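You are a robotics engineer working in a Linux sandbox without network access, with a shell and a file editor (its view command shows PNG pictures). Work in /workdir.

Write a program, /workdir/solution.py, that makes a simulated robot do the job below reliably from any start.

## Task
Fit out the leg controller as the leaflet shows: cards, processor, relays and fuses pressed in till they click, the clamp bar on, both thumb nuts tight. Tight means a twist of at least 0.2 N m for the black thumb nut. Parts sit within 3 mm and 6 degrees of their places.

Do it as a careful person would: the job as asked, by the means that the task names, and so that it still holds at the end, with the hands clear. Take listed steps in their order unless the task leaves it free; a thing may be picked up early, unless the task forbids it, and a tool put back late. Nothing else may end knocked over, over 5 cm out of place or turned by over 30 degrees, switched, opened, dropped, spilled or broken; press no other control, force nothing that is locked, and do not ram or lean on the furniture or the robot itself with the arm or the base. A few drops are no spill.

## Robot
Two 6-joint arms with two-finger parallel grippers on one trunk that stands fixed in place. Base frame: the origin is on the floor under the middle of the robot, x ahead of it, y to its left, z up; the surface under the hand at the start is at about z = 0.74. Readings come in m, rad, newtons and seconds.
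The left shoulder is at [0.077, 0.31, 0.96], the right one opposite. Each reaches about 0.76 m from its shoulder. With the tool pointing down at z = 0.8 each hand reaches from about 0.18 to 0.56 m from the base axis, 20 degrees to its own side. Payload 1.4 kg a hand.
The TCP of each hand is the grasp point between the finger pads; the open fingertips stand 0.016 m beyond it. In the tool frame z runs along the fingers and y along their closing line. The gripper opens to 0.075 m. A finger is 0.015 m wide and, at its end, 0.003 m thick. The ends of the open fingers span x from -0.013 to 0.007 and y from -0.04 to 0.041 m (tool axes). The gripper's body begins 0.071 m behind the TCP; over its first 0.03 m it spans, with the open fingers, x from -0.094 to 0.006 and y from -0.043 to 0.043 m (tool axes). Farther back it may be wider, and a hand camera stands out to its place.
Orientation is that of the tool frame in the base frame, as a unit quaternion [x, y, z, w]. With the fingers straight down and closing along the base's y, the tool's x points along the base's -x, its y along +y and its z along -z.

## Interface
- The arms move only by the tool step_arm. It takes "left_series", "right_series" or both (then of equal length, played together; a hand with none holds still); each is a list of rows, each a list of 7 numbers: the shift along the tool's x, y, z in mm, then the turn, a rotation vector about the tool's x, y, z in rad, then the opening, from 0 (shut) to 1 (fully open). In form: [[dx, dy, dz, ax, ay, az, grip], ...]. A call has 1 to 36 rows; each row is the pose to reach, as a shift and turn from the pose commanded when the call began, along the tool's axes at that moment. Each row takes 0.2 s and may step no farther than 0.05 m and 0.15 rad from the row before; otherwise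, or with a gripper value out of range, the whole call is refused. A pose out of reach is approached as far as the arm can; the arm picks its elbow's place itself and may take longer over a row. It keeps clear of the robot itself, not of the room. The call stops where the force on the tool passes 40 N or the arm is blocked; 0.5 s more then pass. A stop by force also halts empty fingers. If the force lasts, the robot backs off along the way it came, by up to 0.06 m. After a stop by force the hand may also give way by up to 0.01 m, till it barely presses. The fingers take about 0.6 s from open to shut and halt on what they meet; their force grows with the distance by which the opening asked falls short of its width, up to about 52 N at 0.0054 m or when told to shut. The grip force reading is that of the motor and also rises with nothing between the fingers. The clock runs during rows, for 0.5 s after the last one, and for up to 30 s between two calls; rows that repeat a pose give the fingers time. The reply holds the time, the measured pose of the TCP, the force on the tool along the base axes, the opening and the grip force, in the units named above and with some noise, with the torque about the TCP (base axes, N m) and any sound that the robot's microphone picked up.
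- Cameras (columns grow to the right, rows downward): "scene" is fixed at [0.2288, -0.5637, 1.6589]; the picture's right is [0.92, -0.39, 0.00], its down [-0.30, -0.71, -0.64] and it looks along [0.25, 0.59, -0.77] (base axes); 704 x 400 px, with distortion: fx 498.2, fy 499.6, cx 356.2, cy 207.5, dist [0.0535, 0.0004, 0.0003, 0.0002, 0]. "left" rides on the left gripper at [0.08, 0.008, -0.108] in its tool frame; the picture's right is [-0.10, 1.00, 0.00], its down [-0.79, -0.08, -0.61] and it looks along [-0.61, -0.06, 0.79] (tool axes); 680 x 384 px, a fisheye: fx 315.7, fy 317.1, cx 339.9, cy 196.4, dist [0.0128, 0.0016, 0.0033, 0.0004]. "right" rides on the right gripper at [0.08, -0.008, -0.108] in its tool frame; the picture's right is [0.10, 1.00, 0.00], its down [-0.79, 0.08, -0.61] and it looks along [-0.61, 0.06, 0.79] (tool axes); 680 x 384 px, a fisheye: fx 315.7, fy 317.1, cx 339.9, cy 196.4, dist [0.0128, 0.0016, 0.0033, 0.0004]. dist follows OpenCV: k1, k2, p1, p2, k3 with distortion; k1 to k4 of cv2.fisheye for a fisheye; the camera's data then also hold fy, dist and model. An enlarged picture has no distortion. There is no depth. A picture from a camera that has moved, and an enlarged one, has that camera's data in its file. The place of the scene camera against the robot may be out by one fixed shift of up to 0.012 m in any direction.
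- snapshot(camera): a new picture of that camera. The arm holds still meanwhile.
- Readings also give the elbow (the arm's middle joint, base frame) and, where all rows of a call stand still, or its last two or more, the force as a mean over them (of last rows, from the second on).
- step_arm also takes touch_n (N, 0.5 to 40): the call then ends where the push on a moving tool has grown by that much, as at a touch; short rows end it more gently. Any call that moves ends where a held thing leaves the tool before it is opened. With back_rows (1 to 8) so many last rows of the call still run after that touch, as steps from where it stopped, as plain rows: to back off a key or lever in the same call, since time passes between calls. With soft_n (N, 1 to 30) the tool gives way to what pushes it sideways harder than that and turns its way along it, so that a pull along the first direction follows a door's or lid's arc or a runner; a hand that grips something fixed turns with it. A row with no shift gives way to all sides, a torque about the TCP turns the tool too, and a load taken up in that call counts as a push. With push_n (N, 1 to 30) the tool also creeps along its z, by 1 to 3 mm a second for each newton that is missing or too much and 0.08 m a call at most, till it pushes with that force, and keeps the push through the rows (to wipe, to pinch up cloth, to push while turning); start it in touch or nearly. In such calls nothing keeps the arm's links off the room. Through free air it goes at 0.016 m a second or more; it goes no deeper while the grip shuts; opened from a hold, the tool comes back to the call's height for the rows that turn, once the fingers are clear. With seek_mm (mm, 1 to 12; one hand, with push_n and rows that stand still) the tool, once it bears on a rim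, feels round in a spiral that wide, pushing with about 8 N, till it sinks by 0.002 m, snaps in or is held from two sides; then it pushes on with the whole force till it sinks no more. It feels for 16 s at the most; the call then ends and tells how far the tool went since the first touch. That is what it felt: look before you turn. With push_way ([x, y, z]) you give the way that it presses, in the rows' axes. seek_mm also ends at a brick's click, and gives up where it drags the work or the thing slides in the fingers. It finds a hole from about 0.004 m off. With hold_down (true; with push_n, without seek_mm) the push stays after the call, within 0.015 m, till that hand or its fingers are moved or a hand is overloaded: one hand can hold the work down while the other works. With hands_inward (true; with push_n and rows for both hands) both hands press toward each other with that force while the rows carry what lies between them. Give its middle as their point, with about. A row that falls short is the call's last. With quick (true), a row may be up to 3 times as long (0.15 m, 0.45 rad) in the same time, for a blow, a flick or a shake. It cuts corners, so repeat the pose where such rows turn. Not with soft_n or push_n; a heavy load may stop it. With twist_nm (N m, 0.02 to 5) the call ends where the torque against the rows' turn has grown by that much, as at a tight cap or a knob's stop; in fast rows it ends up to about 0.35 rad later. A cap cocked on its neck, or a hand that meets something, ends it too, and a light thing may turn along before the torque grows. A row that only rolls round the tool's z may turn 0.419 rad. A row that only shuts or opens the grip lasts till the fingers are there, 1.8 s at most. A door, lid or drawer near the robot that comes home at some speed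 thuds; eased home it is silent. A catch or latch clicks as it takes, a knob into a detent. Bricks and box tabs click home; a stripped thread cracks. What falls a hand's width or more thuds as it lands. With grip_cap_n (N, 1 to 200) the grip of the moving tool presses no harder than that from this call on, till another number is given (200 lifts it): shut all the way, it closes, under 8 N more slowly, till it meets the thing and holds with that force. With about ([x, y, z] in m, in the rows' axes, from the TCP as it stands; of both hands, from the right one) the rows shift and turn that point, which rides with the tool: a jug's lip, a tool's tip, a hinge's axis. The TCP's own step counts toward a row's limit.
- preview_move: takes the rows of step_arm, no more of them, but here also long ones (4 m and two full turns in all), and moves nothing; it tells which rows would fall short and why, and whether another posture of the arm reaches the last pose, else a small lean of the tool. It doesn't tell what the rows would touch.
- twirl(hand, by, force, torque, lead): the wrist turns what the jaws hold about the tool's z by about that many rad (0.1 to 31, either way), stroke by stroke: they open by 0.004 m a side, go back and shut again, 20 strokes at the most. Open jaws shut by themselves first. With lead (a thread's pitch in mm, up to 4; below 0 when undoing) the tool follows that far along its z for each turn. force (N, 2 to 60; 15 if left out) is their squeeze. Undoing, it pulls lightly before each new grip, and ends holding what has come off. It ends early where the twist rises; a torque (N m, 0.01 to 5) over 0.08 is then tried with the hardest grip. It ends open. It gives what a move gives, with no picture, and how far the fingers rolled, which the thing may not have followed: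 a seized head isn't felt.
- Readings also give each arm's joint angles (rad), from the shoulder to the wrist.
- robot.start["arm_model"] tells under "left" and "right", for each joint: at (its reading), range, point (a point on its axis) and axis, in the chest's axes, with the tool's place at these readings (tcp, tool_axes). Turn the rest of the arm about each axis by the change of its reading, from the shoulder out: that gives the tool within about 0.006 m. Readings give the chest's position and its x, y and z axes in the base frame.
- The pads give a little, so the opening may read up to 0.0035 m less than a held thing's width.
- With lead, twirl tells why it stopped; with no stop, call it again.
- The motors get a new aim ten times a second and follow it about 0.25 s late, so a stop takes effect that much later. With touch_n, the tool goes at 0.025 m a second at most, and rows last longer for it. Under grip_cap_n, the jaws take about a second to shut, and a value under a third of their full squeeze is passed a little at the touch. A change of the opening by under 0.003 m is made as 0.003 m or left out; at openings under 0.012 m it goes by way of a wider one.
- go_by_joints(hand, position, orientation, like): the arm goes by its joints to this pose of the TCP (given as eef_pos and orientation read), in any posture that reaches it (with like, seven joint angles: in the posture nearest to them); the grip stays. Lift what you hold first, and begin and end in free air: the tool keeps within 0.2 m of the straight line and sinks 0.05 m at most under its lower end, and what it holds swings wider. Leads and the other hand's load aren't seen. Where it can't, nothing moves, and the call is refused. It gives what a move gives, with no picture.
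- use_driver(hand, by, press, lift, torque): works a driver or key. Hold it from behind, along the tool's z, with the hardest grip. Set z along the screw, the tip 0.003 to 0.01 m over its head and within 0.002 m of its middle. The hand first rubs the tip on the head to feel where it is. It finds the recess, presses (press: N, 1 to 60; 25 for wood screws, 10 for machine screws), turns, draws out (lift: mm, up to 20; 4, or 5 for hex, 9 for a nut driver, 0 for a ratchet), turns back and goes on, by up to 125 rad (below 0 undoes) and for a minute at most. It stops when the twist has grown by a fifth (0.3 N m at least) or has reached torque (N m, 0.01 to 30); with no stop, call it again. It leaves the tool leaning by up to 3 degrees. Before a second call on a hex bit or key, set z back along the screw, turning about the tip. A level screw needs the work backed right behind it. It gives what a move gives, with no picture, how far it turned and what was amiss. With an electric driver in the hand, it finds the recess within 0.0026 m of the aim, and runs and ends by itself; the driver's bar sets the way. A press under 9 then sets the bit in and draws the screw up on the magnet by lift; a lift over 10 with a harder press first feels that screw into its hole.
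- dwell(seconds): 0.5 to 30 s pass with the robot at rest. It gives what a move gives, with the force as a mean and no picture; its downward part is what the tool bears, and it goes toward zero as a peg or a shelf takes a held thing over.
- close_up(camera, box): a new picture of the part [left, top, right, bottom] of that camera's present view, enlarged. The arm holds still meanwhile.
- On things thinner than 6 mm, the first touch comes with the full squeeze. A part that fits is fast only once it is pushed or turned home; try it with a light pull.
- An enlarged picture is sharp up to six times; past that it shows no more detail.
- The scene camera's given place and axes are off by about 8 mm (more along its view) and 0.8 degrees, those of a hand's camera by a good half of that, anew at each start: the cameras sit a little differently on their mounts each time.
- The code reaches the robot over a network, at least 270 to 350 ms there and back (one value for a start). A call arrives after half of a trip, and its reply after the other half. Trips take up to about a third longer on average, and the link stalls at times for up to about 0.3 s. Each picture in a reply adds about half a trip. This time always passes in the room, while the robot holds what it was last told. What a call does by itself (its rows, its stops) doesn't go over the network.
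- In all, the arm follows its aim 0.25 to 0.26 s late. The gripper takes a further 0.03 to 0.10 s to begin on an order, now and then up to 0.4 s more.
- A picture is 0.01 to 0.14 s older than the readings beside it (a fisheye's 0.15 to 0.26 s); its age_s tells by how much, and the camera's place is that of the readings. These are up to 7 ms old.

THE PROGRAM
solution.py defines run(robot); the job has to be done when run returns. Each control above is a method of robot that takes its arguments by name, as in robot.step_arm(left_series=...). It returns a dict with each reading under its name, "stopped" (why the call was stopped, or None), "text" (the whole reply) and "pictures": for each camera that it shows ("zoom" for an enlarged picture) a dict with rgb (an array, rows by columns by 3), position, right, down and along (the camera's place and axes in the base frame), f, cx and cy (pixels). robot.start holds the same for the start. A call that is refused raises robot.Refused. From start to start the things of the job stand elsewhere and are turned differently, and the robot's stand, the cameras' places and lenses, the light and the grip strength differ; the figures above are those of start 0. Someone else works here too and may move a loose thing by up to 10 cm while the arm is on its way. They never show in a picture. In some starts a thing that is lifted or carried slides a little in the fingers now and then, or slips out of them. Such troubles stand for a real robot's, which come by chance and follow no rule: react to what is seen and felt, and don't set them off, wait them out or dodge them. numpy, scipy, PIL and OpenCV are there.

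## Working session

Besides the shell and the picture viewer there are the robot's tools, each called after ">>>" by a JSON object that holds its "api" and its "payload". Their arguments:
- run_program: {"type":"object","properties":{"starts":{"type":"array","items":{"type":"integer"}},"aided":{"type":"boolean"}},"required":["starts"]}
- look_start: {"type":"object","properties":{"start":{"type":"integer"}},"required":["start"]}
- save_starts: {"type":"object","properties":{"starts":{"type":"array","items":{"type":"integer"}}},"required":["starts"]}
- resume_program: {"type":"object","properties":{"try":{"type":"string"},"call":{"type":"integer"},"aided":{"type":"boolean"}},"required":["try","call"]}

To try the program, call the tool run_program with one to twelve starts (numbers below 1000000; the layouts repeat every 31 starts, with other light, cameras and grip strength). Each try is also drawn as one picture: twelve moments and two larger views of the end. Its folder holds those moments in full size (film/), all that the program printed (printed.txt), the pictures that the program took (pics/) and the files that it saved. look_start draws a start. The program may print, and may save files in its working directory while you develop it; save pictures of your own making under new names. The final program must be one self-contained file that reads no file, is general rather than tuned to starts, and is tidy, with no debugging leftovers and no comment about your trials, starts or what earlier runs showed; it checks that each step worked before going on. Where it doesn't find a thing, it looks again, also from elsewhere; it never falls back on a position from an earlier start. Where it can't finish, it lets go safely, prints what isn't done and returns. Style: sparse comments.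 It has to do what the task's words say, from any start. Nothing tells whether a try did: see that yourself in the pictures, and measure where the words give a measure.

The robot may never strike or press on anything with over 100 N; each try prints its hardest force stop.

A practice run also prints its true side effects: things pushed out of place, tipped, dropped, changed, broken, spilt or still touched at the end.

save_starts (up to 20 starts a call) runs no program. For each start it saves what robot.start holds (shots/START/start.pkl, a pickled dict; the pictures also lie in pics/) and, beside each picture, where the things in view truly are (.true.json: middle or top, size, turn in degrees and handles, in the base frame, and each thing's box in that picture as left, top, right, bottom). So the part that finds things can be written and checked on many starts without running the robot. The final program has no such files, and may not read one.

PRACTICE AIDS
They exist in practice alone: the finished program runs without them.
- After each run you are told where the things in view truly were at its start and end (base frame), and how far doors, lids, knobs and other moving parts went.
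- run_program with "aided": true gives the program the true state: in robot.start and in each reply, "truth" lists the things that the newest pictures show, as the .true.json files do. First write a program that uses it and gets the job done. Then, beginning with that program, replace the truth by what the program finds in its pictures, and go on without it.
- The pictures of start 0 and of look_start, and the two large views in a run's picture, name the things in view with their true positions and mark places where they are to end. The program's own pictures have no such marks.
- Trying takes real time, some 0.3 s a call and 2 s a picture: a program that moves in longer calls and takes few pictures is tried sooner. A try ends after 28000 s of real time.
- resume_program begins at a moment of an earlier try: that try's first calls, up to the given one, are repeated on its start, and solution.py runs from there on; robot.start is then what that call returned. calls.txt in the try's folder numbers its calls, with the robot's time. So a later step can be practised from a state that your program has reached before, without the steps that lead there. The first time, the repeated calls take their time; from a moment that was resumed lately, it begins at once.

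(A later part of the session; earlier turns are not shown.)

```bash
cd /workdir; ls; ls src dev runs tmp | head -150; wc -l src/*.py
```

```text
build.py
dev
mont.py
pics
runs
shots
sol.py
solution.py
src
start0
tmp
dev:
ba0.py
cal_ch.py
cal_grip.py
cal_parts.py
fkerr.py
fkerr2.py
fric.py
kp.py
load.py
m1.py
m2.py
m3.py
m4.py
m5.py
m6.py
m7.py
rec.py
show.py
simple.py
vis.py
x.py

runs:
003_start0
004_start0
005_start0
005_start18
006_start12
006_start8
007_start18
008_start18
009_start18
010_start18
011_start18
012_start18
013_start18
014_start18
015_start18

src:
10_geom.py
20_model.py
25_things.py
30_vision.py
35_search.py
40_arm.py

tmp:
005_start0_0.png
005_start0_1.png
005_start0_2.png
005_start0_3.png
005_start0_4.png
005_start0_5.png
005_start0_6.png
005_start0_7.png
005_start0_8.png
005_start0_9.png
005_start18_0.png
005_start18_1.png
005_start18_2.png
005_start18_3.png
005_start18_4.png
005_start18_5.png
005_start18_6.png
005_start18_7.png
005_start18_8.png
005_start18_9.png
a.png
c1.pk
card.pk
ch.pk
fkerr.pk
fuse.pk
fuse.png
grip.pk
nut.pk
nut.png
o.txt
proc.pk
proc.png
relay.pk
relay.png
sc0.png
sc16.png
sc24.png
sc8.png
  141 src/10_geom.py
  119 src/20_model.py
   94 src/25_things.py
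  247 src/30_vision.py
   91 src/35_search.py
  218 src/40_arm.py
  910 total
```

```bash
cd /workdir; cat src/10_geom.py src/20_model.py src/25_things.py
```

```text
import functools
import itertools
import math

import cv2
import numpy as np
from scipy.spatial.transform import Rotation

# Lengths are in mm throughout; poses are 4 x 4 matrices.

DEG = math.pi / 180
EX, EY, EZ = np.eye(3)


def unit(v):
    v = np.asarray(v, float)
    return v / (np.linalg.norm(v, axis=-1, keepdims=True) + 1e-12)


def norm(v):
    return float(np.linalg.norm(v))


def rot(w):
    return cv2.Rodrigues(np.asarray(w, float))[0]


def rotvec(R):
    return Rotation.from_matrix(R).as_rotvec()


def angle(Ra, Rb):
    return math.acos(max(-1.0, min(1.0, (float((Ra * Rb).sum()) - 1) / 2)))


def pose(R=None, p=(0, 0, 0)):
    T = np.eye(4)
    if R is not None:
        T[:3, :3] = R
    T[:3, 3] = p
    return T


def inv(T):
    return pose(T[:3, :3].T, -T[:3, :3].T @ T[:3, 3])


def apply(T, pts):
    return np.asarray(pts, float) @ T[:3, :3].T + T[:3, 3]


def shifted(T, d):
    return pose(T[:3, :3], T[:3, 3] + d)


def turned(T, w, about):
    R = rot(w)
    return pose(R @ T[:3, :3], R @ (T[:3, 3] - about) + about)


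def between(A, B, s):
    w = rotvec(A[:3, :3].T @ B[:3, :3])
    return pose(A[:3, :3] @ rot(w * s), A[:3, 3] + (B[:3, 3] - A[:3, 3]) * s)


def yaw_of(T):
    return math.atan2(T[1, 0], T[0, 0])


def wrap(a):
    return (a + math.pi) % (2 * math.pi) - math.pi


def frame(z, y):
    z = unit(z)
    y = unit(y - z * np.dot(y, z))
    return np.column_stack([np.cross(y, z), y, z])


# ---------------------------------------------------------------- kinematics

ARM_BASE = {'left': np.array([60., 300., 960.]), 'right': np.array([60., -300., 960.])}
SHOULDER, UPPER, FORE, ELBOW_BEND, WRIST = 20.0, 264.0, 252.3, 0.2402, 74.0
TCP_IN_WRIST = np.array([44.0, 0.0, 166.3])
Q_LOW = np.array([-2.4, -1.536, 0.035, -1.536, -1.536, -2.059])
Q_HIGH = np.array([2.4, 2.059, 2.75, 1.536, 1.536, 2.059])


def ik_many(hand, R, p):
    """Joint angles for n tool poses, and how far (rad) each stays from the arm's limits."""
    W = p - R @ TCP_IN_WRIST - ARM_BASE[hand]
    az = np.arctan2(W[:, 1], W[:, 0])
    c, s = np.cos(az), np.sin(az)
    x, z = R[:, :, 0], R[:, :, 2]
    zr, zn = z[:, 0] * c + z[:, 1] * s, z[:, 1] * c - z[:, 0] * s
    pitch = np.arctan2(zr, z[:, 2]) % (2 * math.pi)
    pitch = np.where(pitch > 5.5, pitch - 2 * math.pi, pitch)
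    sp, cp = np.sin(pitch), np.cos(pitch)
    x0 = np.column_stack([cp * c, cp * s, -sp])
    roll = np.arctan2((np.cross(x0, x) * z).sum(1), (x0 * x).sum(1))
    r = np.hypot(W[:, 0], W[:, 1]) - WRIST * sp - SHOULDER
    h = W[:, 2] - WRIST * cp
    d = np.hypot(r, h)
    bend = np.arccos(np.clip((d * d - UPPER ** 2 - FORE ** 2) / (2 * UPPER * FORE), -1, 1))
    q2 = np.arctan2(r, h) - np.arctan2(FORE * np.sin(bend), UPPER + FORE * np.cos(bend))
    q3 = bend + ELBOW_BEND
    q = np.column_stack([az, q2, q3, pitch - q2 - q3, np.arcsin(np.clip(zn, -1, 1)), roll])
    margin = np.minimum(q - Q_LOW, Q_HIGH - q).min(1)
    return q, np.minimum(margin, (UPPER + FORE - d - 4) / 80)


def ik(hand, T):
    q, margin = ik_many(hand, T[None, :3, :3], T[None, :3, 3])
    return q[0], float(margin[0])


def fk(hand, q):
    """The tool's pose, and each joint's point and axis."""
    radial = np.array([math.cos(q[0]), math.sin(q[0]), 0])
    side = np.array([-radial[1], radial[0], 0])

    def along(a):
        return radial * math.sin(a) + EZ * math.cos(a)

    shoulder = ARM_BASE[hand] + SHOULDER * radial
    elbow = shoulder + UPPER * along(q[1])
    wrist = elbow + FORE * along(q[1] + q[2] - ELBOW_BEND)
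    d = along(q[1] + q[2] + q[3])
    centre = wrist + WRIST * d
    z = d * math.cos(q[4]) + side * math.sin(q[4])
    x0 = along(q[1] + q[2] + q[3] + math.pi / 2)
    y0 = side * math.cos(q[4]) - d * math.sin(q[4])
    c, s = math.cos(q[5]), math.sin(q[5])
    R = np.column_stack([x0 * c + y0 * s, y0 * c - x0 * s, z])
    points = np.array([ARM_BASE[hand], shoulder, elbow, wrist, centre, centre])
    return pose(R, centre + R @ TCP_IN_WRIST), points, np.array([EZ, side, side, side, -x0, z])


def jacobian(hand, q):
    T, points, axes = fk(hand, q)
    return np.vstack([np.cross(axes, T[:3, 3] - points).T, axes.T])
# ---------------------------------------------------------------- solid models

MATERIALS = ['purple', 'red', 'orange', 'yellow', 'green', 'blue', 'gold', 'metal', 'black',
             'white', 'cream', 'pcb', 'mat', 'grey', 'slot', 'brass', 'finger']
MAT = {name: i for i, name in enumerate(MATERIALS)}
NOTHING = len(MATERIALS)


class Solid:
    """A convex body between two polygons; `soft` is the radius its edges are rounded by."""

    def __init__(self, low, high, material, soft=0.0, smooth=False, weight=1.0):
        n = len(low)
        self.verts = np.vstack([low, high]).astype(float)
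        self.material, self.soft, self.weight = MAT[material], soft, weight
        i = np.arange(n)
        j = (i + 1) % n
        v = self.verts
        normals = unit(np.vstack([np.cross(v[j + n] - v[i], v[i + n] - v[j]),
                                  np.cross(v[i] - v[0], v[j] - v[0]).sum(0),
                                  np.cross(v[i + n] - v[n], v[j + n] - v[n]).sum(0)]))
        on = np.vstack([(v[i] + v[j] + v[i + n] + v[j + n]) / 4, v[:n].mean(0), v[n:].mean(0)])
        self.normals = normals * np.sign((normals * (on - v.mean(0))).sum(1))[:, None]
        self.offsets = (self.normals * on).sum(1) + soft
        self.edges = np.vstack([np.c_[i, j, i, i * 0 + n], np.c_[i + n, j + n, i, i * 0 + n + 1],
                                np.c_[j, j + n, i, j]])
        self.sharp = np.r_[np.full(2 * n, soft == 0), np.full(n, soft == 0 and not smooth)]


def box(x, y, z, material, soft=0.0, weight=1.0):
    (x0, x1), (y0, y1), (z0, z1) = [(min(a) + soft, max(a) - soft) for a in (x, y, z)]
    ring = [(x0, y0), (x1, y0), (x1, y1), (x0, y1)]
    return Solid([(*c, z0) for c in ring], [(*c, z1) for c in ring], material, soft, weight=weight)


def span(middle, width):
    return middle - width / 2, middle + width / 2


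def slit(x, y, z, weight=1.0):
    return box(x, y, (z - 0.02, z + 0.02), 'slot', weight=weight)


def rod(centre, radius, ends, material, axis=2, sides=16, phase=0.0, weight=1.0):
    a = phase + np.arange(sides) * 2 * math.pi / sides
    smooth = sides > 8
    ring = np.array(centre) + radius * (1 + smooth * 3.3 / sides ** 2) * np.c_[np.cos(a), np.sin(a)]
    low, high = [np.insert(ring, axis, e, axis=1) for e in ends]
    return Solid(low, high, material, smooth=smooth, weight=weight)


class Model:
    def __init__(self, solids):
        self.solids = solids
        first_vert = np.cumsum([0] + [len(s.verts) for s in solids])
        self.first_face = np.cumsum([0] + [len(s.normals) for s in solids])[:-1]
        self.verts = np.vstack([s.verts for s in solids])
        self.normals = np.vstack([s.normals for s in solids])
        self.offsets = np.concatenate([s.offsets for s in solids])
        self.cores = np.concatenate([s.offsets - s.soft for s in solids])
        self.edges = np.vstack([s.edges + [v, v, f, f]
                                for s, v, f in zip(solids, first_vert, self.first_face)])
        self.sharp = np.concatenate([s.sharp for s in solids])
        self.owner = np.concatenate([np.full(len(s.edges), i) for i, s in enumerate(solids)])
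        self.material = np.array([s.material for s in solids])
        self.soft = np.array([s.soft for s in solids])
        self.weight = np.array([s.weight for s in solids])
        self.low = np.array([s.verts.min(0) - s.soft for s in solids])
        self.high = np.array([s.verts.max(0) + s.soft for s in solids])
        self.odd = [i for i, s in enumerate(solids)
                    if len(s.normals) != 6 or np.abs(s.normals).max(1).min() < 0.99999]
        self.centre = (self.low.min(0) + self.high.max(0)) / 2
        self.radius = norm(self.high.max(0) - self.centre)

    def cast(self, origin, rays):
        """Depth and solid index of the first hit of each ray (inf and -1 for a miss)."""
        depth, index = np.full(len(rays), np.inf), np.full(len(rays), -1)
        to = self.centre - origin
        near = np.flatnonzero(to @ to - (rays @ to) ** 2 / (rays * rays).sum(1) < self.radius ** 2)
        if not len(near):
            return depth, index
        d = rays[near]
        over = (1 / np.where(np.abs(d) < 1e-9, 1e-9, d)).astype(np.float32)
        enter, leave = np.float32(0), np.float32(1e9)
        for k in range(3):
            a = over[:, k, None] * (self.low[:, k] - origin[k]).astype(np.float32)
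            b = over[:, k, None] * (self.high[:, k] - origin[k]).astype(np.float32)
            enter, leave = np.maximum(enter, np.minimum(a, b)), np.minimum(leave, np.maximum(a, b))
        enter[enter > leave] = np.inf
        for i in self.odd:
            some = np.flatnonzero(enter[:, i] < np.inf)
            if len(some):
                s = self.solids[i]
                slope = d[some] @ s.normals.T + 1e-12
                t = (s.offsets - s.normals @ origin) / slope
                first = np.where(slope < 0, t, 0).max(1)
                enter[some, i] = np.where(first <= np.where(slope > 0, t, 1e9).min(1), first, np.inf)
        best = enter.argmin(1)
        depth[near] = enter[np.arange(len(near)), best]
        index[near] = np.where(depth[near] < np.inf, best, -1)
        return depth, index

    def distance(self, pts):
        """A lower bound of the distance from each point to the model; negative inside."""
        out = pts @ self.normals.T - self.offsets
        return np.maximum.reduceat(out, self.first_face, axis=1).min(1)


def cast_all(things, origin, rays):
    """First hits among (model, pose) pairs: depth, material, thing and solid."""
    n = len(rays)
    depth, material = np.full(n, np.inf), np.full(n, NOTHING)
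    thing, solid = np.full(n, -1), np.full(n, -1)
    for k, (model, T) in enumerate(things):
        d, i = model.cast((origin - T[:3, 3]) @ T[:3, :3], rays @ T[:3, :3])
        nearer = d < depth
        depth[nearer], material[nearer] = d[nearer], model.material[i[nearer]]
        thing[nearer], solid[nearer] = k, i[nearer]
    return depth, material, thing, solid
# ---------------------------------------------------------------- the things

FINGER = [(16, -5.5, 2.63), (-9.2, -28.7, 7.2), (-20, -36.6, 11.4), (-35, -51.3, 17.8),
          (-46, -71, 22.4), (-56, -91, 22.8)]    # z, x of the swept edge, thickness
TIP_Z, FINGER_EDGE = 16.0, 6.2


def pad_relief(z):
    return -0.32 + (TIP_Z - z) * 0.0386


@functools.lru_cache(400)
def gripper_model(gap):
    solids = []
    for s in (-1, 1):
        rings = [[(x, s * (gap / 2 + y), z) for x, y in ((FINGER_EDGE, pad_relief(z)), (FINGER_EDGE, out),
                                                         (swept, out), (swept, pad_relief(z)))]
                 for z, swept, out in FINGER]
        for k in range(5):
            solids.append(Solid(rings[k + 1], rings[k], 'finger', weight=float(k < 4)))
            solids[-1].sharp[:] = False
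    solids += [box((-94, 6), (-48, 48), (-80, -66), 'finger', weight=0),
               box((-90, 6), span(0, gap + 46), (-66, -54), 'finger', weight=0),
               rod((-44, 0), 29, (-190, -80), 'finger', sides=8, weight=0)]
    return Model(solids)


FUSE_COLOURS = ['yellow', 'green', 'orange', 'red']
PCB_TOP, POST_TOP, STUD_TOP = 23.6, 71.2, 90.0
CARD_SEATS = [(-54 + 36 * i, 42, 32.6) for i in range(4)]
FUSE_SEATS = [(-102 + 26 * i, -38, 35.6) for i in range(4)]
RELAY_SEATS = [(62, -38, 34.6), (100, -38, 34.6)]
PROCESSOR_SEAT = (18, -38, 32.0)
POSTS = [(-100, 42), (100, 42)]


def chassis_model():
    z = PCB_TOP
    solids = [box((-118, 118), (-73, 73), (z - 1.5, z), 'pcb'),
              box((-120, 120), (-75, 75), (0, 20), 'metal', weight=0),
              box(span(7, 6), (-63.6, -22.6), (z, 32), 'black'),
              box(span(29, 6), (-63.6, -12.6), (z, 32), 'black')]
    for x, y, top in CARD_SEATS:
        solids += [box(span(x, 14), span(y, 48), (z, top), 'white'),
                   slit(span(x, 1.9), (y - 19.2, y - 6.9), top), slit(span(x, 1.9), (y - 3.2, y + 19.1), top)]
    for (x, y, top), colour in zip(FUSE_SEATS, FUSE_COLOURS):
        solids += [box(span(x, 13), span(y, 34), (z, top), 'black'),
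                   box(span(x, 13), span(-61, 7.2), (z, z + 0.1), colour)]
        solids += [slit(span(x, 1.3), span(y + s * 8.2, 8.3), top) for s in (-1, 1)]
    for x, y, top in RELAY_SEATS:
        solids.append(box(span(x, 25), span(y, 31), (z, top), 'cream'))
        solids += [slit(span(x + a, 1.3), span(y + b, 6.6), top) for a in (-6, 6) for b in (-8, 8)]
    for post in POSTS:
        solids += [rod(post, 6.35, (z, POST_TOP), 'brass', sides=6), rod(post, 3, (POST_TOP, STUD_TOP), 'metal')]
    return Model(solids)


CHASSIS = chassis_model()


def card_model():
    solids = [box(span(0, 1.55), (-22, 22), (3.8, 38), 'purple'), box((-3.92, 6.92), (-22, 22), (0, 3.8), 'purple'),
              box(span(0, 1.55), (-19, -7.1), (-7.55, 0), 'gold'), box(span(0, 1.55), (-2.9, 19), (-7.55, 0), 'gold'),
              box((0.78, 3.1), span(0, 30.2), (13, 36), 'metal')]
    solids += [box((3.1, 9.04), span(4.785 * i, 1.5), (13, 36), 'metal') for i in range(-3, 4)]
    solids += [rod((y, 8.4), 3.1, (0.78, 6.7), 'black', axis=0, sides=12) for y in (-13, -4)]
    solids += [box((-2.04, -0.78), span(y, w), span(z, w), 'black')
               for y, z, w in ((0, 22, 10), (13, 10, 5), (-14, 10, 5), (14, 30, 4))]
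    return Model(solids)


def processor_model():
    solids = [box((-14, 14), (-27, 27), (2.5, 4), 'red'), box(span(0, 8.5), (-27, -19.7), (4, 7.5), 'metal', 0.8),
              box((-9, 9), span(4, 26), (4, 6.7), 'black')]
    solids += [box((-9, 9), span(4.03 + 4.07 * i, 1.6), (6.7, 16), 'black') for i in range(-3, 4)]
    for x, end in ((-11, 13.4), (11, 23.5)):
        solids += [box(span(x, 2.54), (-23.6, end), (0, 2.5), 'black'),
                   box(span(x, 0.6), (-22.6, end - 1), (-7, 0), 'gold', weight=0.3)]
    return Model(solids)


def relay_model():
    return Model([box(span(0, 22.1), span(0, 28), (0, 25), 'blue', 1.05)] +
                 [box(span(x, 0.85), span(y, 6.2), (-10, 0), 'metal') for x in (-6, 6) for y in (-8, 8)])


def fuse_model(colour):
    return Model([box(span(0, 8.4), span(0, 28.8), (0, 19.5), colour, 0.7),
                  box(span(0, 9.4), span(0, 29), (17.8, 21), colour, 0.6)] +
                 [box(span(0, 0.8), span(y, 7.8), (-10.8, 0), 'metal') for y in (-8.2, 8.2)])


CARD, PROCESSOR, RELAY = card_model(), processor_model(), relay_model()
FUSES = {colour: fuse_model(colour) for colour in FUSE_COLOURS}
```

```bash
cd /workdir; cat src/30_vision.py src/35_search.py
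```

```text
# ---------------------------------------------------------------- pictures and pose fitting

def step(x, a, b):
    return np.clip((x - a) / (b - a), 0, 1)


def colour_table():
    """How well each of 32^3 white-balanced colours suits each material."""
    g = np.arange(32, dtype=np.float32) * 8 + 4
    rgb = np.stack(np.meshgrid(g, g, g, indexing='ij'), -1).reshape(1, -1, 3)
    h, s, v = cv2.cvtColor(rgb, cv2.COLOR_RGB2HSV)[0].T

    def hue(lo, hi, fade=8):
        return step(np.abs((h - (lo + hi) / 2 + 180) % 360 - 180), (hi - lo) / 2 + fade, (hi - lo) / 2)

    lit = step(v, 14, 30)
    dull = np.maximum(step(s, 0.5, 0.35), step(v, 45, 25))
    fits = dict(
        purple=hue(255, 305) * step(s, 0.2, 0.35) * lit,
        red=hue(340, 367, 6) * step(s, 0.35, 0.5) * lit,
        orange=hue(15, 30, 5) * step(s, 0.58, 0.72) * lit,
        yellow=hue(42, 60, 5) * step(s, 0.55, 0.7) * step(v, 40, 70),
        green=hue(105, 142) * step(s, 0.4, 0.55) * step(v, 25, 45),
        blue=hue(210, 238) * step(s, 0.38, 0.52) * lit,
        gold=hue(28, 60) * step(s, 0.3, 0.5) * lit,
        metal=step(s, 0.6, 0.4),
        black=step(v, 115, 75) * dull,
        white=step(s, 0.35, 0.2) * step(v, 50, 100),
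        cream=step(s, 0.4, 0.25) * step(v, 50, 100),
        pcb=hue(115, 170, 12) * step(s, 0.15, 0.35),
        mat=hue(95, 180, 20) * step(s, 0.05, 0.12) * step(s, 0.55, 0.4),
        grey=np.maximum(hue(185, 250, 20), step(s, 0.15, 0.05)) * step(s, 0.5, 0.36) * step(v, 30, 60),
        slot=step(v, 170, 100),
        brass=hue(25, 110, 15) * step(s, 0.3, 0.5),
        finger=step(v, 130, 90) * dull)
    return np.array([fits[m] for m in MATERIALS] + [np.ones_like(v)], np.float32)


COLOURS = colour_table()
DISTINCT = np.isin(np.arange(NOTHING + 1), [MAT[m] for m in (
    'purple', 'red', 'orange', 'yellow', 'green', 'blue', 'black', 'pcb', 'mat', 'finger')])


def colour_index(rgb):
    q = np.clip(rgb, 0, 255).astype(np.int32) >> 3
    return q[..., 0] << 10 | q[..., 1] << 5 | q[..., 2]


class View:
    """An undistorted picture with its camera's pose T; `screens` are things that ride with it."""

    def __init__(self, picture, T, gain=(1, 1, 1), screens=()):
        self.levels = [picture['rgb'].astype(np.float32) * np.float32(gain)]
        self.f, self.c = picture['f'], np.array([picture['cx'], picture['cy']])
        self.size = np.array(picture['rgb'].shape[1::-1])
        self.T, self.screens = T, list(screens)

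    def level(self, k):
        while len(self.levels) <= k:
            self.levels.append(cv2.pyrDown(self.levels[-1]))
        return self.levels[k]

    def project(self, pts):
        v = (pts - self.T[:3, 3]) @ self.T[:3, :3]
        depth = np.maximum(v[..., 2], 1.0)
        return v[..., :2] / depth[..., None] * self.f + self.c, depth

    def rays(self, uv):
        xy = (uv - self.c) / self.f
        return xy @ self.T[:3, :2].T + self.T[:3, 2]

    def inside(self, uv, margin=0):
        return ((uv >= margin) & (uv <= self.size - 1 - margin)).all(-1)

    def sample(self, uv, k=0):
        m = (uv / 2 ** k).astype(np.float32)
        return cv2.remap(self.level(k), m[..., 0], m[..., 1], cv2.INTER_LINEAR,
                         borderMode=cv2.BORDER_REPLICATE)

    def mask(self, material, k=0):
        return COLOURS[MAT[material]][colour_index(self.level(k))]

    def cast(self, things, uv):
        near = [(m, self.T @ T) for m, T in self.screens]
        return cast_all(list(things) + near, self.T[:3, 3], self.rays(uv))


class Outline:
    """Points on the visible edges of a posed model, with the material on either side."""

    def __init__(self, view, model, T, others=(), count=300, side=1.2):
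        self.view = view
        facing = model.normals @ ((view.T[:3, 3] - T[:3, 3]) @ T[:3, :3]) > model.cores
        e = model.edges
        fa, fb = facing[e[:, 2]], facing[e[:, 3]]
        uv, depth = view.project(apply(T, model.verts))
        a, b = uv[e[:, 0]], uv[e[:, 1]]
        length = np.linalg.norm(b - a, axis=1)
        shown = ((fa != fb) | (fa & fb & model.sharp)) & (length > 0.5) & (model.weight[model.owner] > 0)
        shown &= (np.minimum(depth[e[:, 0]], depth[e[:, 1]]) > 15)
        shown &= (np.maximum(a, b) > 0).all(1) & (np.minimum(a, b) < view.size).all(1)
        ends = np.cumsum(np.where(shown, np.minimum(length, view.size.max()), 0))
        at = np.arange(0.5, ends[-1], max(3.0, ends[-1] / (2 * count)))
        k = np.searchsorted(ends, at)
        t = 0.04 + 0.92 * (ends[k] - at) / np.minimum(length[k], view.size.max())
        pts = model.verts[e[k, 0]] * t[:, None] + model.verts[e[k, 1]] * (1 - t[:, None])
        p, z = view.project(apply(T, pts))
        keep = view.inside(p, 4)
        k, t, pts, p, z = k[keep], t[keep], pts[keep], p[keep], z[keep]
        own = model.owner[k]
        normal = ((b - a) / (length[:, None] + 1e-9))[k, ::-1] * [1, -1]
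        middle = view.project(apply(T, (model.low + model.high) / 2))[0]
        normal *= np.where(((p - middle[own]) * normal).sum(1) < 0, -1, 1)[:, None]
        rim = model.soft[own] * view.f / z
        p = p + normal * rim[:, None]
        n = len(p)
        beside = np.vstack([p - side * normal, p + (side + 0.45 * rim[:, None]) * normal])
        d, material, thing, solid = view.cast([(model, T)] + list(others), beside)
        slack = 0.5 + 2 * model.soft[own] + 4 * side * z / view.f
        crease = (fa & fb)[k]
        keep = (thing[:n] == 0) & (solid[:n] == own) & (d[n:] > z - slack)
        keep &= ~crease | ((thing[n:] == 0) & (solid[n:] == own))
        same = material[:n] == material[n:]
        keep &= ~(same & ~crease & (d[n:] < z + slack))
        self.edge, self.t, self.pts, self.normal, self.rim = k[keep], t[keep], pts[keep], normal[keep], rim[keep]
        self.inner, self.outer = material[:n][keep], material[n:][keep]
        self.weight = (model.weight[own] * np.where(same, 0.35, 1.0))[keep]

    def place(self, T):
        uv, depth = self.view.project(apply(T, self.pts))
        return uv + self.normal * self.rim[:, None], depth

    def search(self, T, k, reach):
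        """Find the strongest fitting edges across each point, at pyramid level k."""
        uv = self.place(T)[0]
        s = np.arange(-reach - 3, reach + 4) * 2.0 ** k
        line = uv[:, None] + self.normal[:, None] * s[None, :, None]
        across = self.normal[:, None, ::-1] * [1, -1] * 2.0 ** k
        c = sum(self.view.sample(line + across * a, k) for a in (-1.2, 0, 1.2)) / 3
        index = colour_index(c)
        inner = COLOURS[self.inner[:, None], index]
        outer = np.where(((self.outer == NOTHING) & DISTINCT[self.inner])[:, None], 1 - 0.9 * inner,
                         COLOURS[self.outer[:, None], index])
        d = c[:, 2:] - c[:, :-2]
        grey = d.mean(2, keepdims=True)
        g = np.sqrt(grey[..., 0] ** 2 + 2 * ((d - grey) ** 2).mean(2))
        dark = (self.outer == MAT['slot']) * 1.0 - (self.inner == MAT['slot'])
        mid, before, after = g[:, 2:-2], g[:, 1:-3], g[:, 3:-1]
        contrast = mid / (4 + 0.06 * c[:, 3:-3].mean(2))
        score = contrast ** 2 / (1 + contrast ** 2) * (mid >= before) * (mid > after)
        score *= dark[:, None] * grey[:, 2:-2, 0] <= 0
        score *= 0.03 + 0.97 * np.maximum(inner[:, 1:-5], inner[:, :-6] * 0.7)
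        score *= 0.25 + 0.75 * np.maximum(outer[:, 5:-1], outer[:, 6:] * 0.7)
        shift = s[3:-3] + 2.0 ** k * 0.5 * (after - before) / np.maximum(2 * mid - before - after, 1e-6)
        top = np.argsort(-score * (1 + 0.02 * np.log1p(contrast)), axis=1)[:, :3]
        rows = np.arange(len(uv))[:, None]
        self.score = score[rows, top]
        self.found = (uv * self.normal).sum(1)[:, None] + np.where(self.score > 0, shift[rows, top], 0)

    def match(self, T, sigma):
        """Each point's distance (px) to its likeliest edge, and how well that edge supports it."""
        uv, depth = self.place(T)
        r = self.found - (uv * self.normal).sum(1)[:, None]
        support = self.score * np.exp(-0.5 * (r / sigma) ** 2)
        best = support.argmax(1)
        rows = np.arange(len(r))
        return r[rows, best], support[rows, best], uv, depth

    def gradient(self, uv, depth):
        """Pixels along each normal per mm that the point moves."""
        view = self.view
        g = np.c_[self.normal, -((uv - view.c) / view.f * self.normal).sum(1)]
        return g @ view.T[:3, :3].T * (view.f / depth)[:, None]


class Fit:
    """A fitted pose; `info` is the information on a turn about `centre` and a shift."""

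    def __init__(self, T, centre, quality=0.0, seen=0.0, info=None):
        self.T, self.centre, self.quality, self.seen = T, centre, quality, seen
        self.info = np.zeros((6, 6)) if info is None else info


def stiffness(turn, shift):
    return np.diag(1 / np.r_[np.broadcast_to(turn, 3) * DEG, np.broadcast_to(shift, 3)] ** 2)


def fit_pose(model, T, views, others=(), error=3.0, prior=None, held=None, count=250, finest=0):
    """Align a model with the edges in the views, from a pose that is off by up to `error` mm.

    `prior` is a pose that the result is drawn to with the information matrix `held`.
    """
    prior = T if prior is None else prior
    held = stiffness(15, 15) if held is None else held
    scales = [v.f / v.project(apply(T, model.centre))[1] for v in views]
    while True:
        levels = [int(np.clip(round(math.log2(max(error * s, 1) / 5)), finest, 4)) for s in scales]
        last = error * max(scales) <= 4.5 * 2 ** finest
        outlines = []
        for view, k, s in zip(views, levels, scales):
            o = Outline(view, model, T, others, count if last else count * 2 // 3, 1.2 * 2 ** (0.7 * k))
            if len(o.pts) >= 4:
                reach = int(np.clip(error * s / 2 ** k + 1, 3, 16))
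                o.search(T, k, reach)
                outlines.append((o, k, reach))
        if not outlines:
            return Fit(T, apply(T, model.centre))
        for width in (0.6, 0.45, 0.3, 0.2, 0.2):
            centre = apply(T, model.centre)
            H, g = np.zeros((6, 6)), np.zeros(6)
            for o, k, reach in outlines:
                r, support, uv, depth = o.match(T, max(0.8, width * reach) * 2 ** k)
                push = o.gradient(uv, depth)
                J = np.c_[np.cross(apply(T, o.pts) - centre, push), push]
                w = support * o.weight * min(1.0, 60 / len(r)) / (0.5 * 2 ** k) ** 2
                H += J.T @ (J * w[:, None])
                g += J.T @ (r * w)
            away = np.r_[rotvec(prior[:3, :3] @ T[:3, :3].T), apply(prior, model.centre) - centre]
            d = np.linalg.solve(H + held, g + held @ away)
            T = shifted(turned(T, d[:3], centre), d[3:])
        if last:
            break
        error *= 0.5
    good = seen = 0.0
    for o, k, _ in outlines:
        good += (o.match(T, 1.2 * 2 ** k)[1] * o.weight).sum()
        seen += o.weight.sum()
    return Fit(T, apply(T, model.centre), good / seen, seen, H)


def best_fit(model, starts, views, others=(), error=3.0, held=None):
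    """Try each starting pose coarsely, then finish the most promising ones."""
    rough = [fit_pose(model, T, views, others, error, held=held, count=120, finest=1) for T in starts]
    rough.sort(key=lambda fit: -fit.quality)
    kept = []
    for fit in rough:
        if len(kept) < 3 and fit.quality > 0.75 * rough[0].quality and all(
                norm(fit.centre - k.centre) > 1 or angle(fit.T[:3, :3], k.T[:3, :3]) > 2 * DEG for k in kept):
            kept.append(fit)
    fine = [fit_pose(model, fit.T, views, others, 1.2, held=held) for fit in kept or rough[:1]]
    return max(fine, key=lambda fit: fit.quality)


def around(T, view, step):
    """The pose T and its neighbours a step to each side, as the view has them."""
    steps = [np.zeros(3)] + [s * step * view.T[:3, k] for k in range(3) for s in (-1, 1)]
    return [shifted(T, d) for d in steps]
# ---------------------------------------------------------------- recognising a part

GRID, CELL, STAND_OFF = 36, 2.1, 260.0
_templates = {}


def templates(model, colours):
    """The model's colour masks, and rings round them, as seen from all sides."""
    if model not in _templates:
        g = (np.arange(GRID) - (GRID - 1) / 2) * model.radius / 32 * CELL / STAND_OFF
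        rays = np.c_[np.tile(g, GRID), np.repeat(g, GRID), np.ones(GRID * GRID)]
        frames, masks, rings, middles = [], [], [], []
        for i in range(260):
            z, a = 1 - (2 * i + 1) / 260, i * 2.399963
            R = frame([math.sqrt(1 - z * z) * math.cos(a), math.sqrt(1 - z * z) * math.sin(a), z],
                      np.array([0.31, 0.95, 0.02]))
            solid = model.cast(model.centre - STAND_OFF * R[:, 2], rays @ R.T)[1]
            seen = np.where(solid < 0, NOTHING, model.material[solid]).reshape(GRID, GRID)
            layers = [np.float32(seen == MAT[c]) for c in colours]
            whole = cv2.dilate(np.float32(seen != NOTHING), np.ones((7, 7), np.uint8))
            frames.append(R)
            masks.append([cv2.GaussianBlur(m, (3, 3), 0.6).ravel() for m in layers])
            rings.append(cv2.GaussianBlur(whole - layers[0], (3, 3), 0.6).ravel())
            middles.append(layers[0].sum())
        _templates[model] = np.array(frames), np.array(masks), np.array(rings), np.array(middles)
    return _templates[model]


def guesses(model, colours, view, point, others=(), reach=6.0, keep=10):
    """Rough poses near `point` whose coloured areas best match the picture."""
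    frames, masks, rings, areas = templates(model, colours)
    cell = model.radius / 32 * CELL
    eye = view.T[:3, 3]
    far = norm(point - eye)
    R = frame(point - eye, view.T[:3, 1])
    size = int(GRID * 1.42 + 2 * reach / cell) + 2
    g = (np.arange(2 * size) - (2 * size - 1) / 2) * cell / 2
    spots = point + g[None, :, None] * R[:, 0] + g[:, None, None] * R[:, 1]
    uv = view.project(spots)[0]
    level = int(np.clip(math.log2(max(cell / 2 * view.f / far, 1)), 0, 3))
    index = colour_index(view.sample(uv, level))
    open_ = view.inside(uv)
    layers = [cv2.resize(COLOURS[MAT[c]][index] * open_, (size, size), interpolation=cv2.INTER_AREA)
              for c in colours]
    depth = view.cast(others, uv[::2, ::2].reshape(-1, 2))[0].reshape(size, size)
    hidden = (depth < view.project(point)[1] - 4) | ~open_[::2, ::2]
    stack = np.dstack(layers + [np.maximum(layers[0], np.float32(1 - 0.7 * hidden))])
    steps = np.arange(-round(reach / 3), round(reach / 3) + 1) * 3.0
    placings = [(a, x, y) for a in np.arange(24) * 15 * DEG for x in steps for y in steps
                if math.hypot(x, y) <= reach + 1]
    patches = []
    for a, x, y in placings:
        A = np.array([[math.cos(a), -math.sin(a)], [math.sin(a), math.cos(a)]])
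        at = (size - 1) / 2 + np.array([x, y]) / cell - A @ np.full(2, (GRID - 1) / 2)
        patches.append(cv2.warpAffine(stack, np.c_[A, at], (GRID, GRID),
                                      flags=cv2.INTER_LINEAR | cv2.WARP_INVERSE_MAP))
    patches = np.ascontiguousarray(np.array(patches).reshape(len(placings), GRID * GRID, -1).transpose(2, 1, 0))
    hit = masks[:, 0] @ patches[0]
    total = masks[:, 0] @ patches[-1] + rings @ patches[0] + 0.05 * areas.max()
    for k in range(1, len(colours)):
        hit += 0.5 * masks[:, k] @ patches[k]
        total += 0.5 * masks[:, k] @ patches[-1]
    score = hit / total
    out = []
    for flat in np.argsort(-score, axis=None)[:1500]:
        i, j = divmod(flat, len(placings))
        a, x, y = placings[j]
        centre = point + x * R[:, 0] + y * R[:, 1]
        Q = R @ rot(EZ * a) @ frames[i].T
        if all(angle(Q, T[:3, :3]) > 28 * DEG or norm(apply(T, model.centre) - centre) > 10 for T in out):
            out.append(pose(Q, centre - Q @ model.centre))
            if len(out) == keep:
                break
    return out


def overlap(model, T, colour, view, others=()):
    """How well the model's coloured area covers that colour in the picture, and that area in mm^2."""
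    centre = apply(T, model.centre)
    uv, depth = view.project(centre)
    half = (model.radius + 2) * view.f / depth
    g = np.linspace(-half, half, 40)
    spots = uv + np.stack(np.meshgrid(g, g), -1)
    fits = COLOURS[MAT[colour]][colour_index(view.sample(spots))]
    _, material, thing, _ = view.cast([(model, T)] + list(others), spots.reshape(-1, 2))
    material, thing, open_ = material.reshape(40, 40), thing.reshape(40, 40), view.inside(spots)
    mine = (thing == 0) & (material == MAT[colour]) & open_
    ring = cv2.dilate(np.uint8(thing == 0), np.ones((7, 7), np.uint8)) > 0
    ring &= open_ & ~mine & ((thing <= 0) | (material != MAT[colour]))
    area = mine.sum() * (2 * (model.radius + 2) / 39) ** 2
    return float(fits[mine].sum() / (mine.sum() + fits[ring].sum() + 1)), area
```

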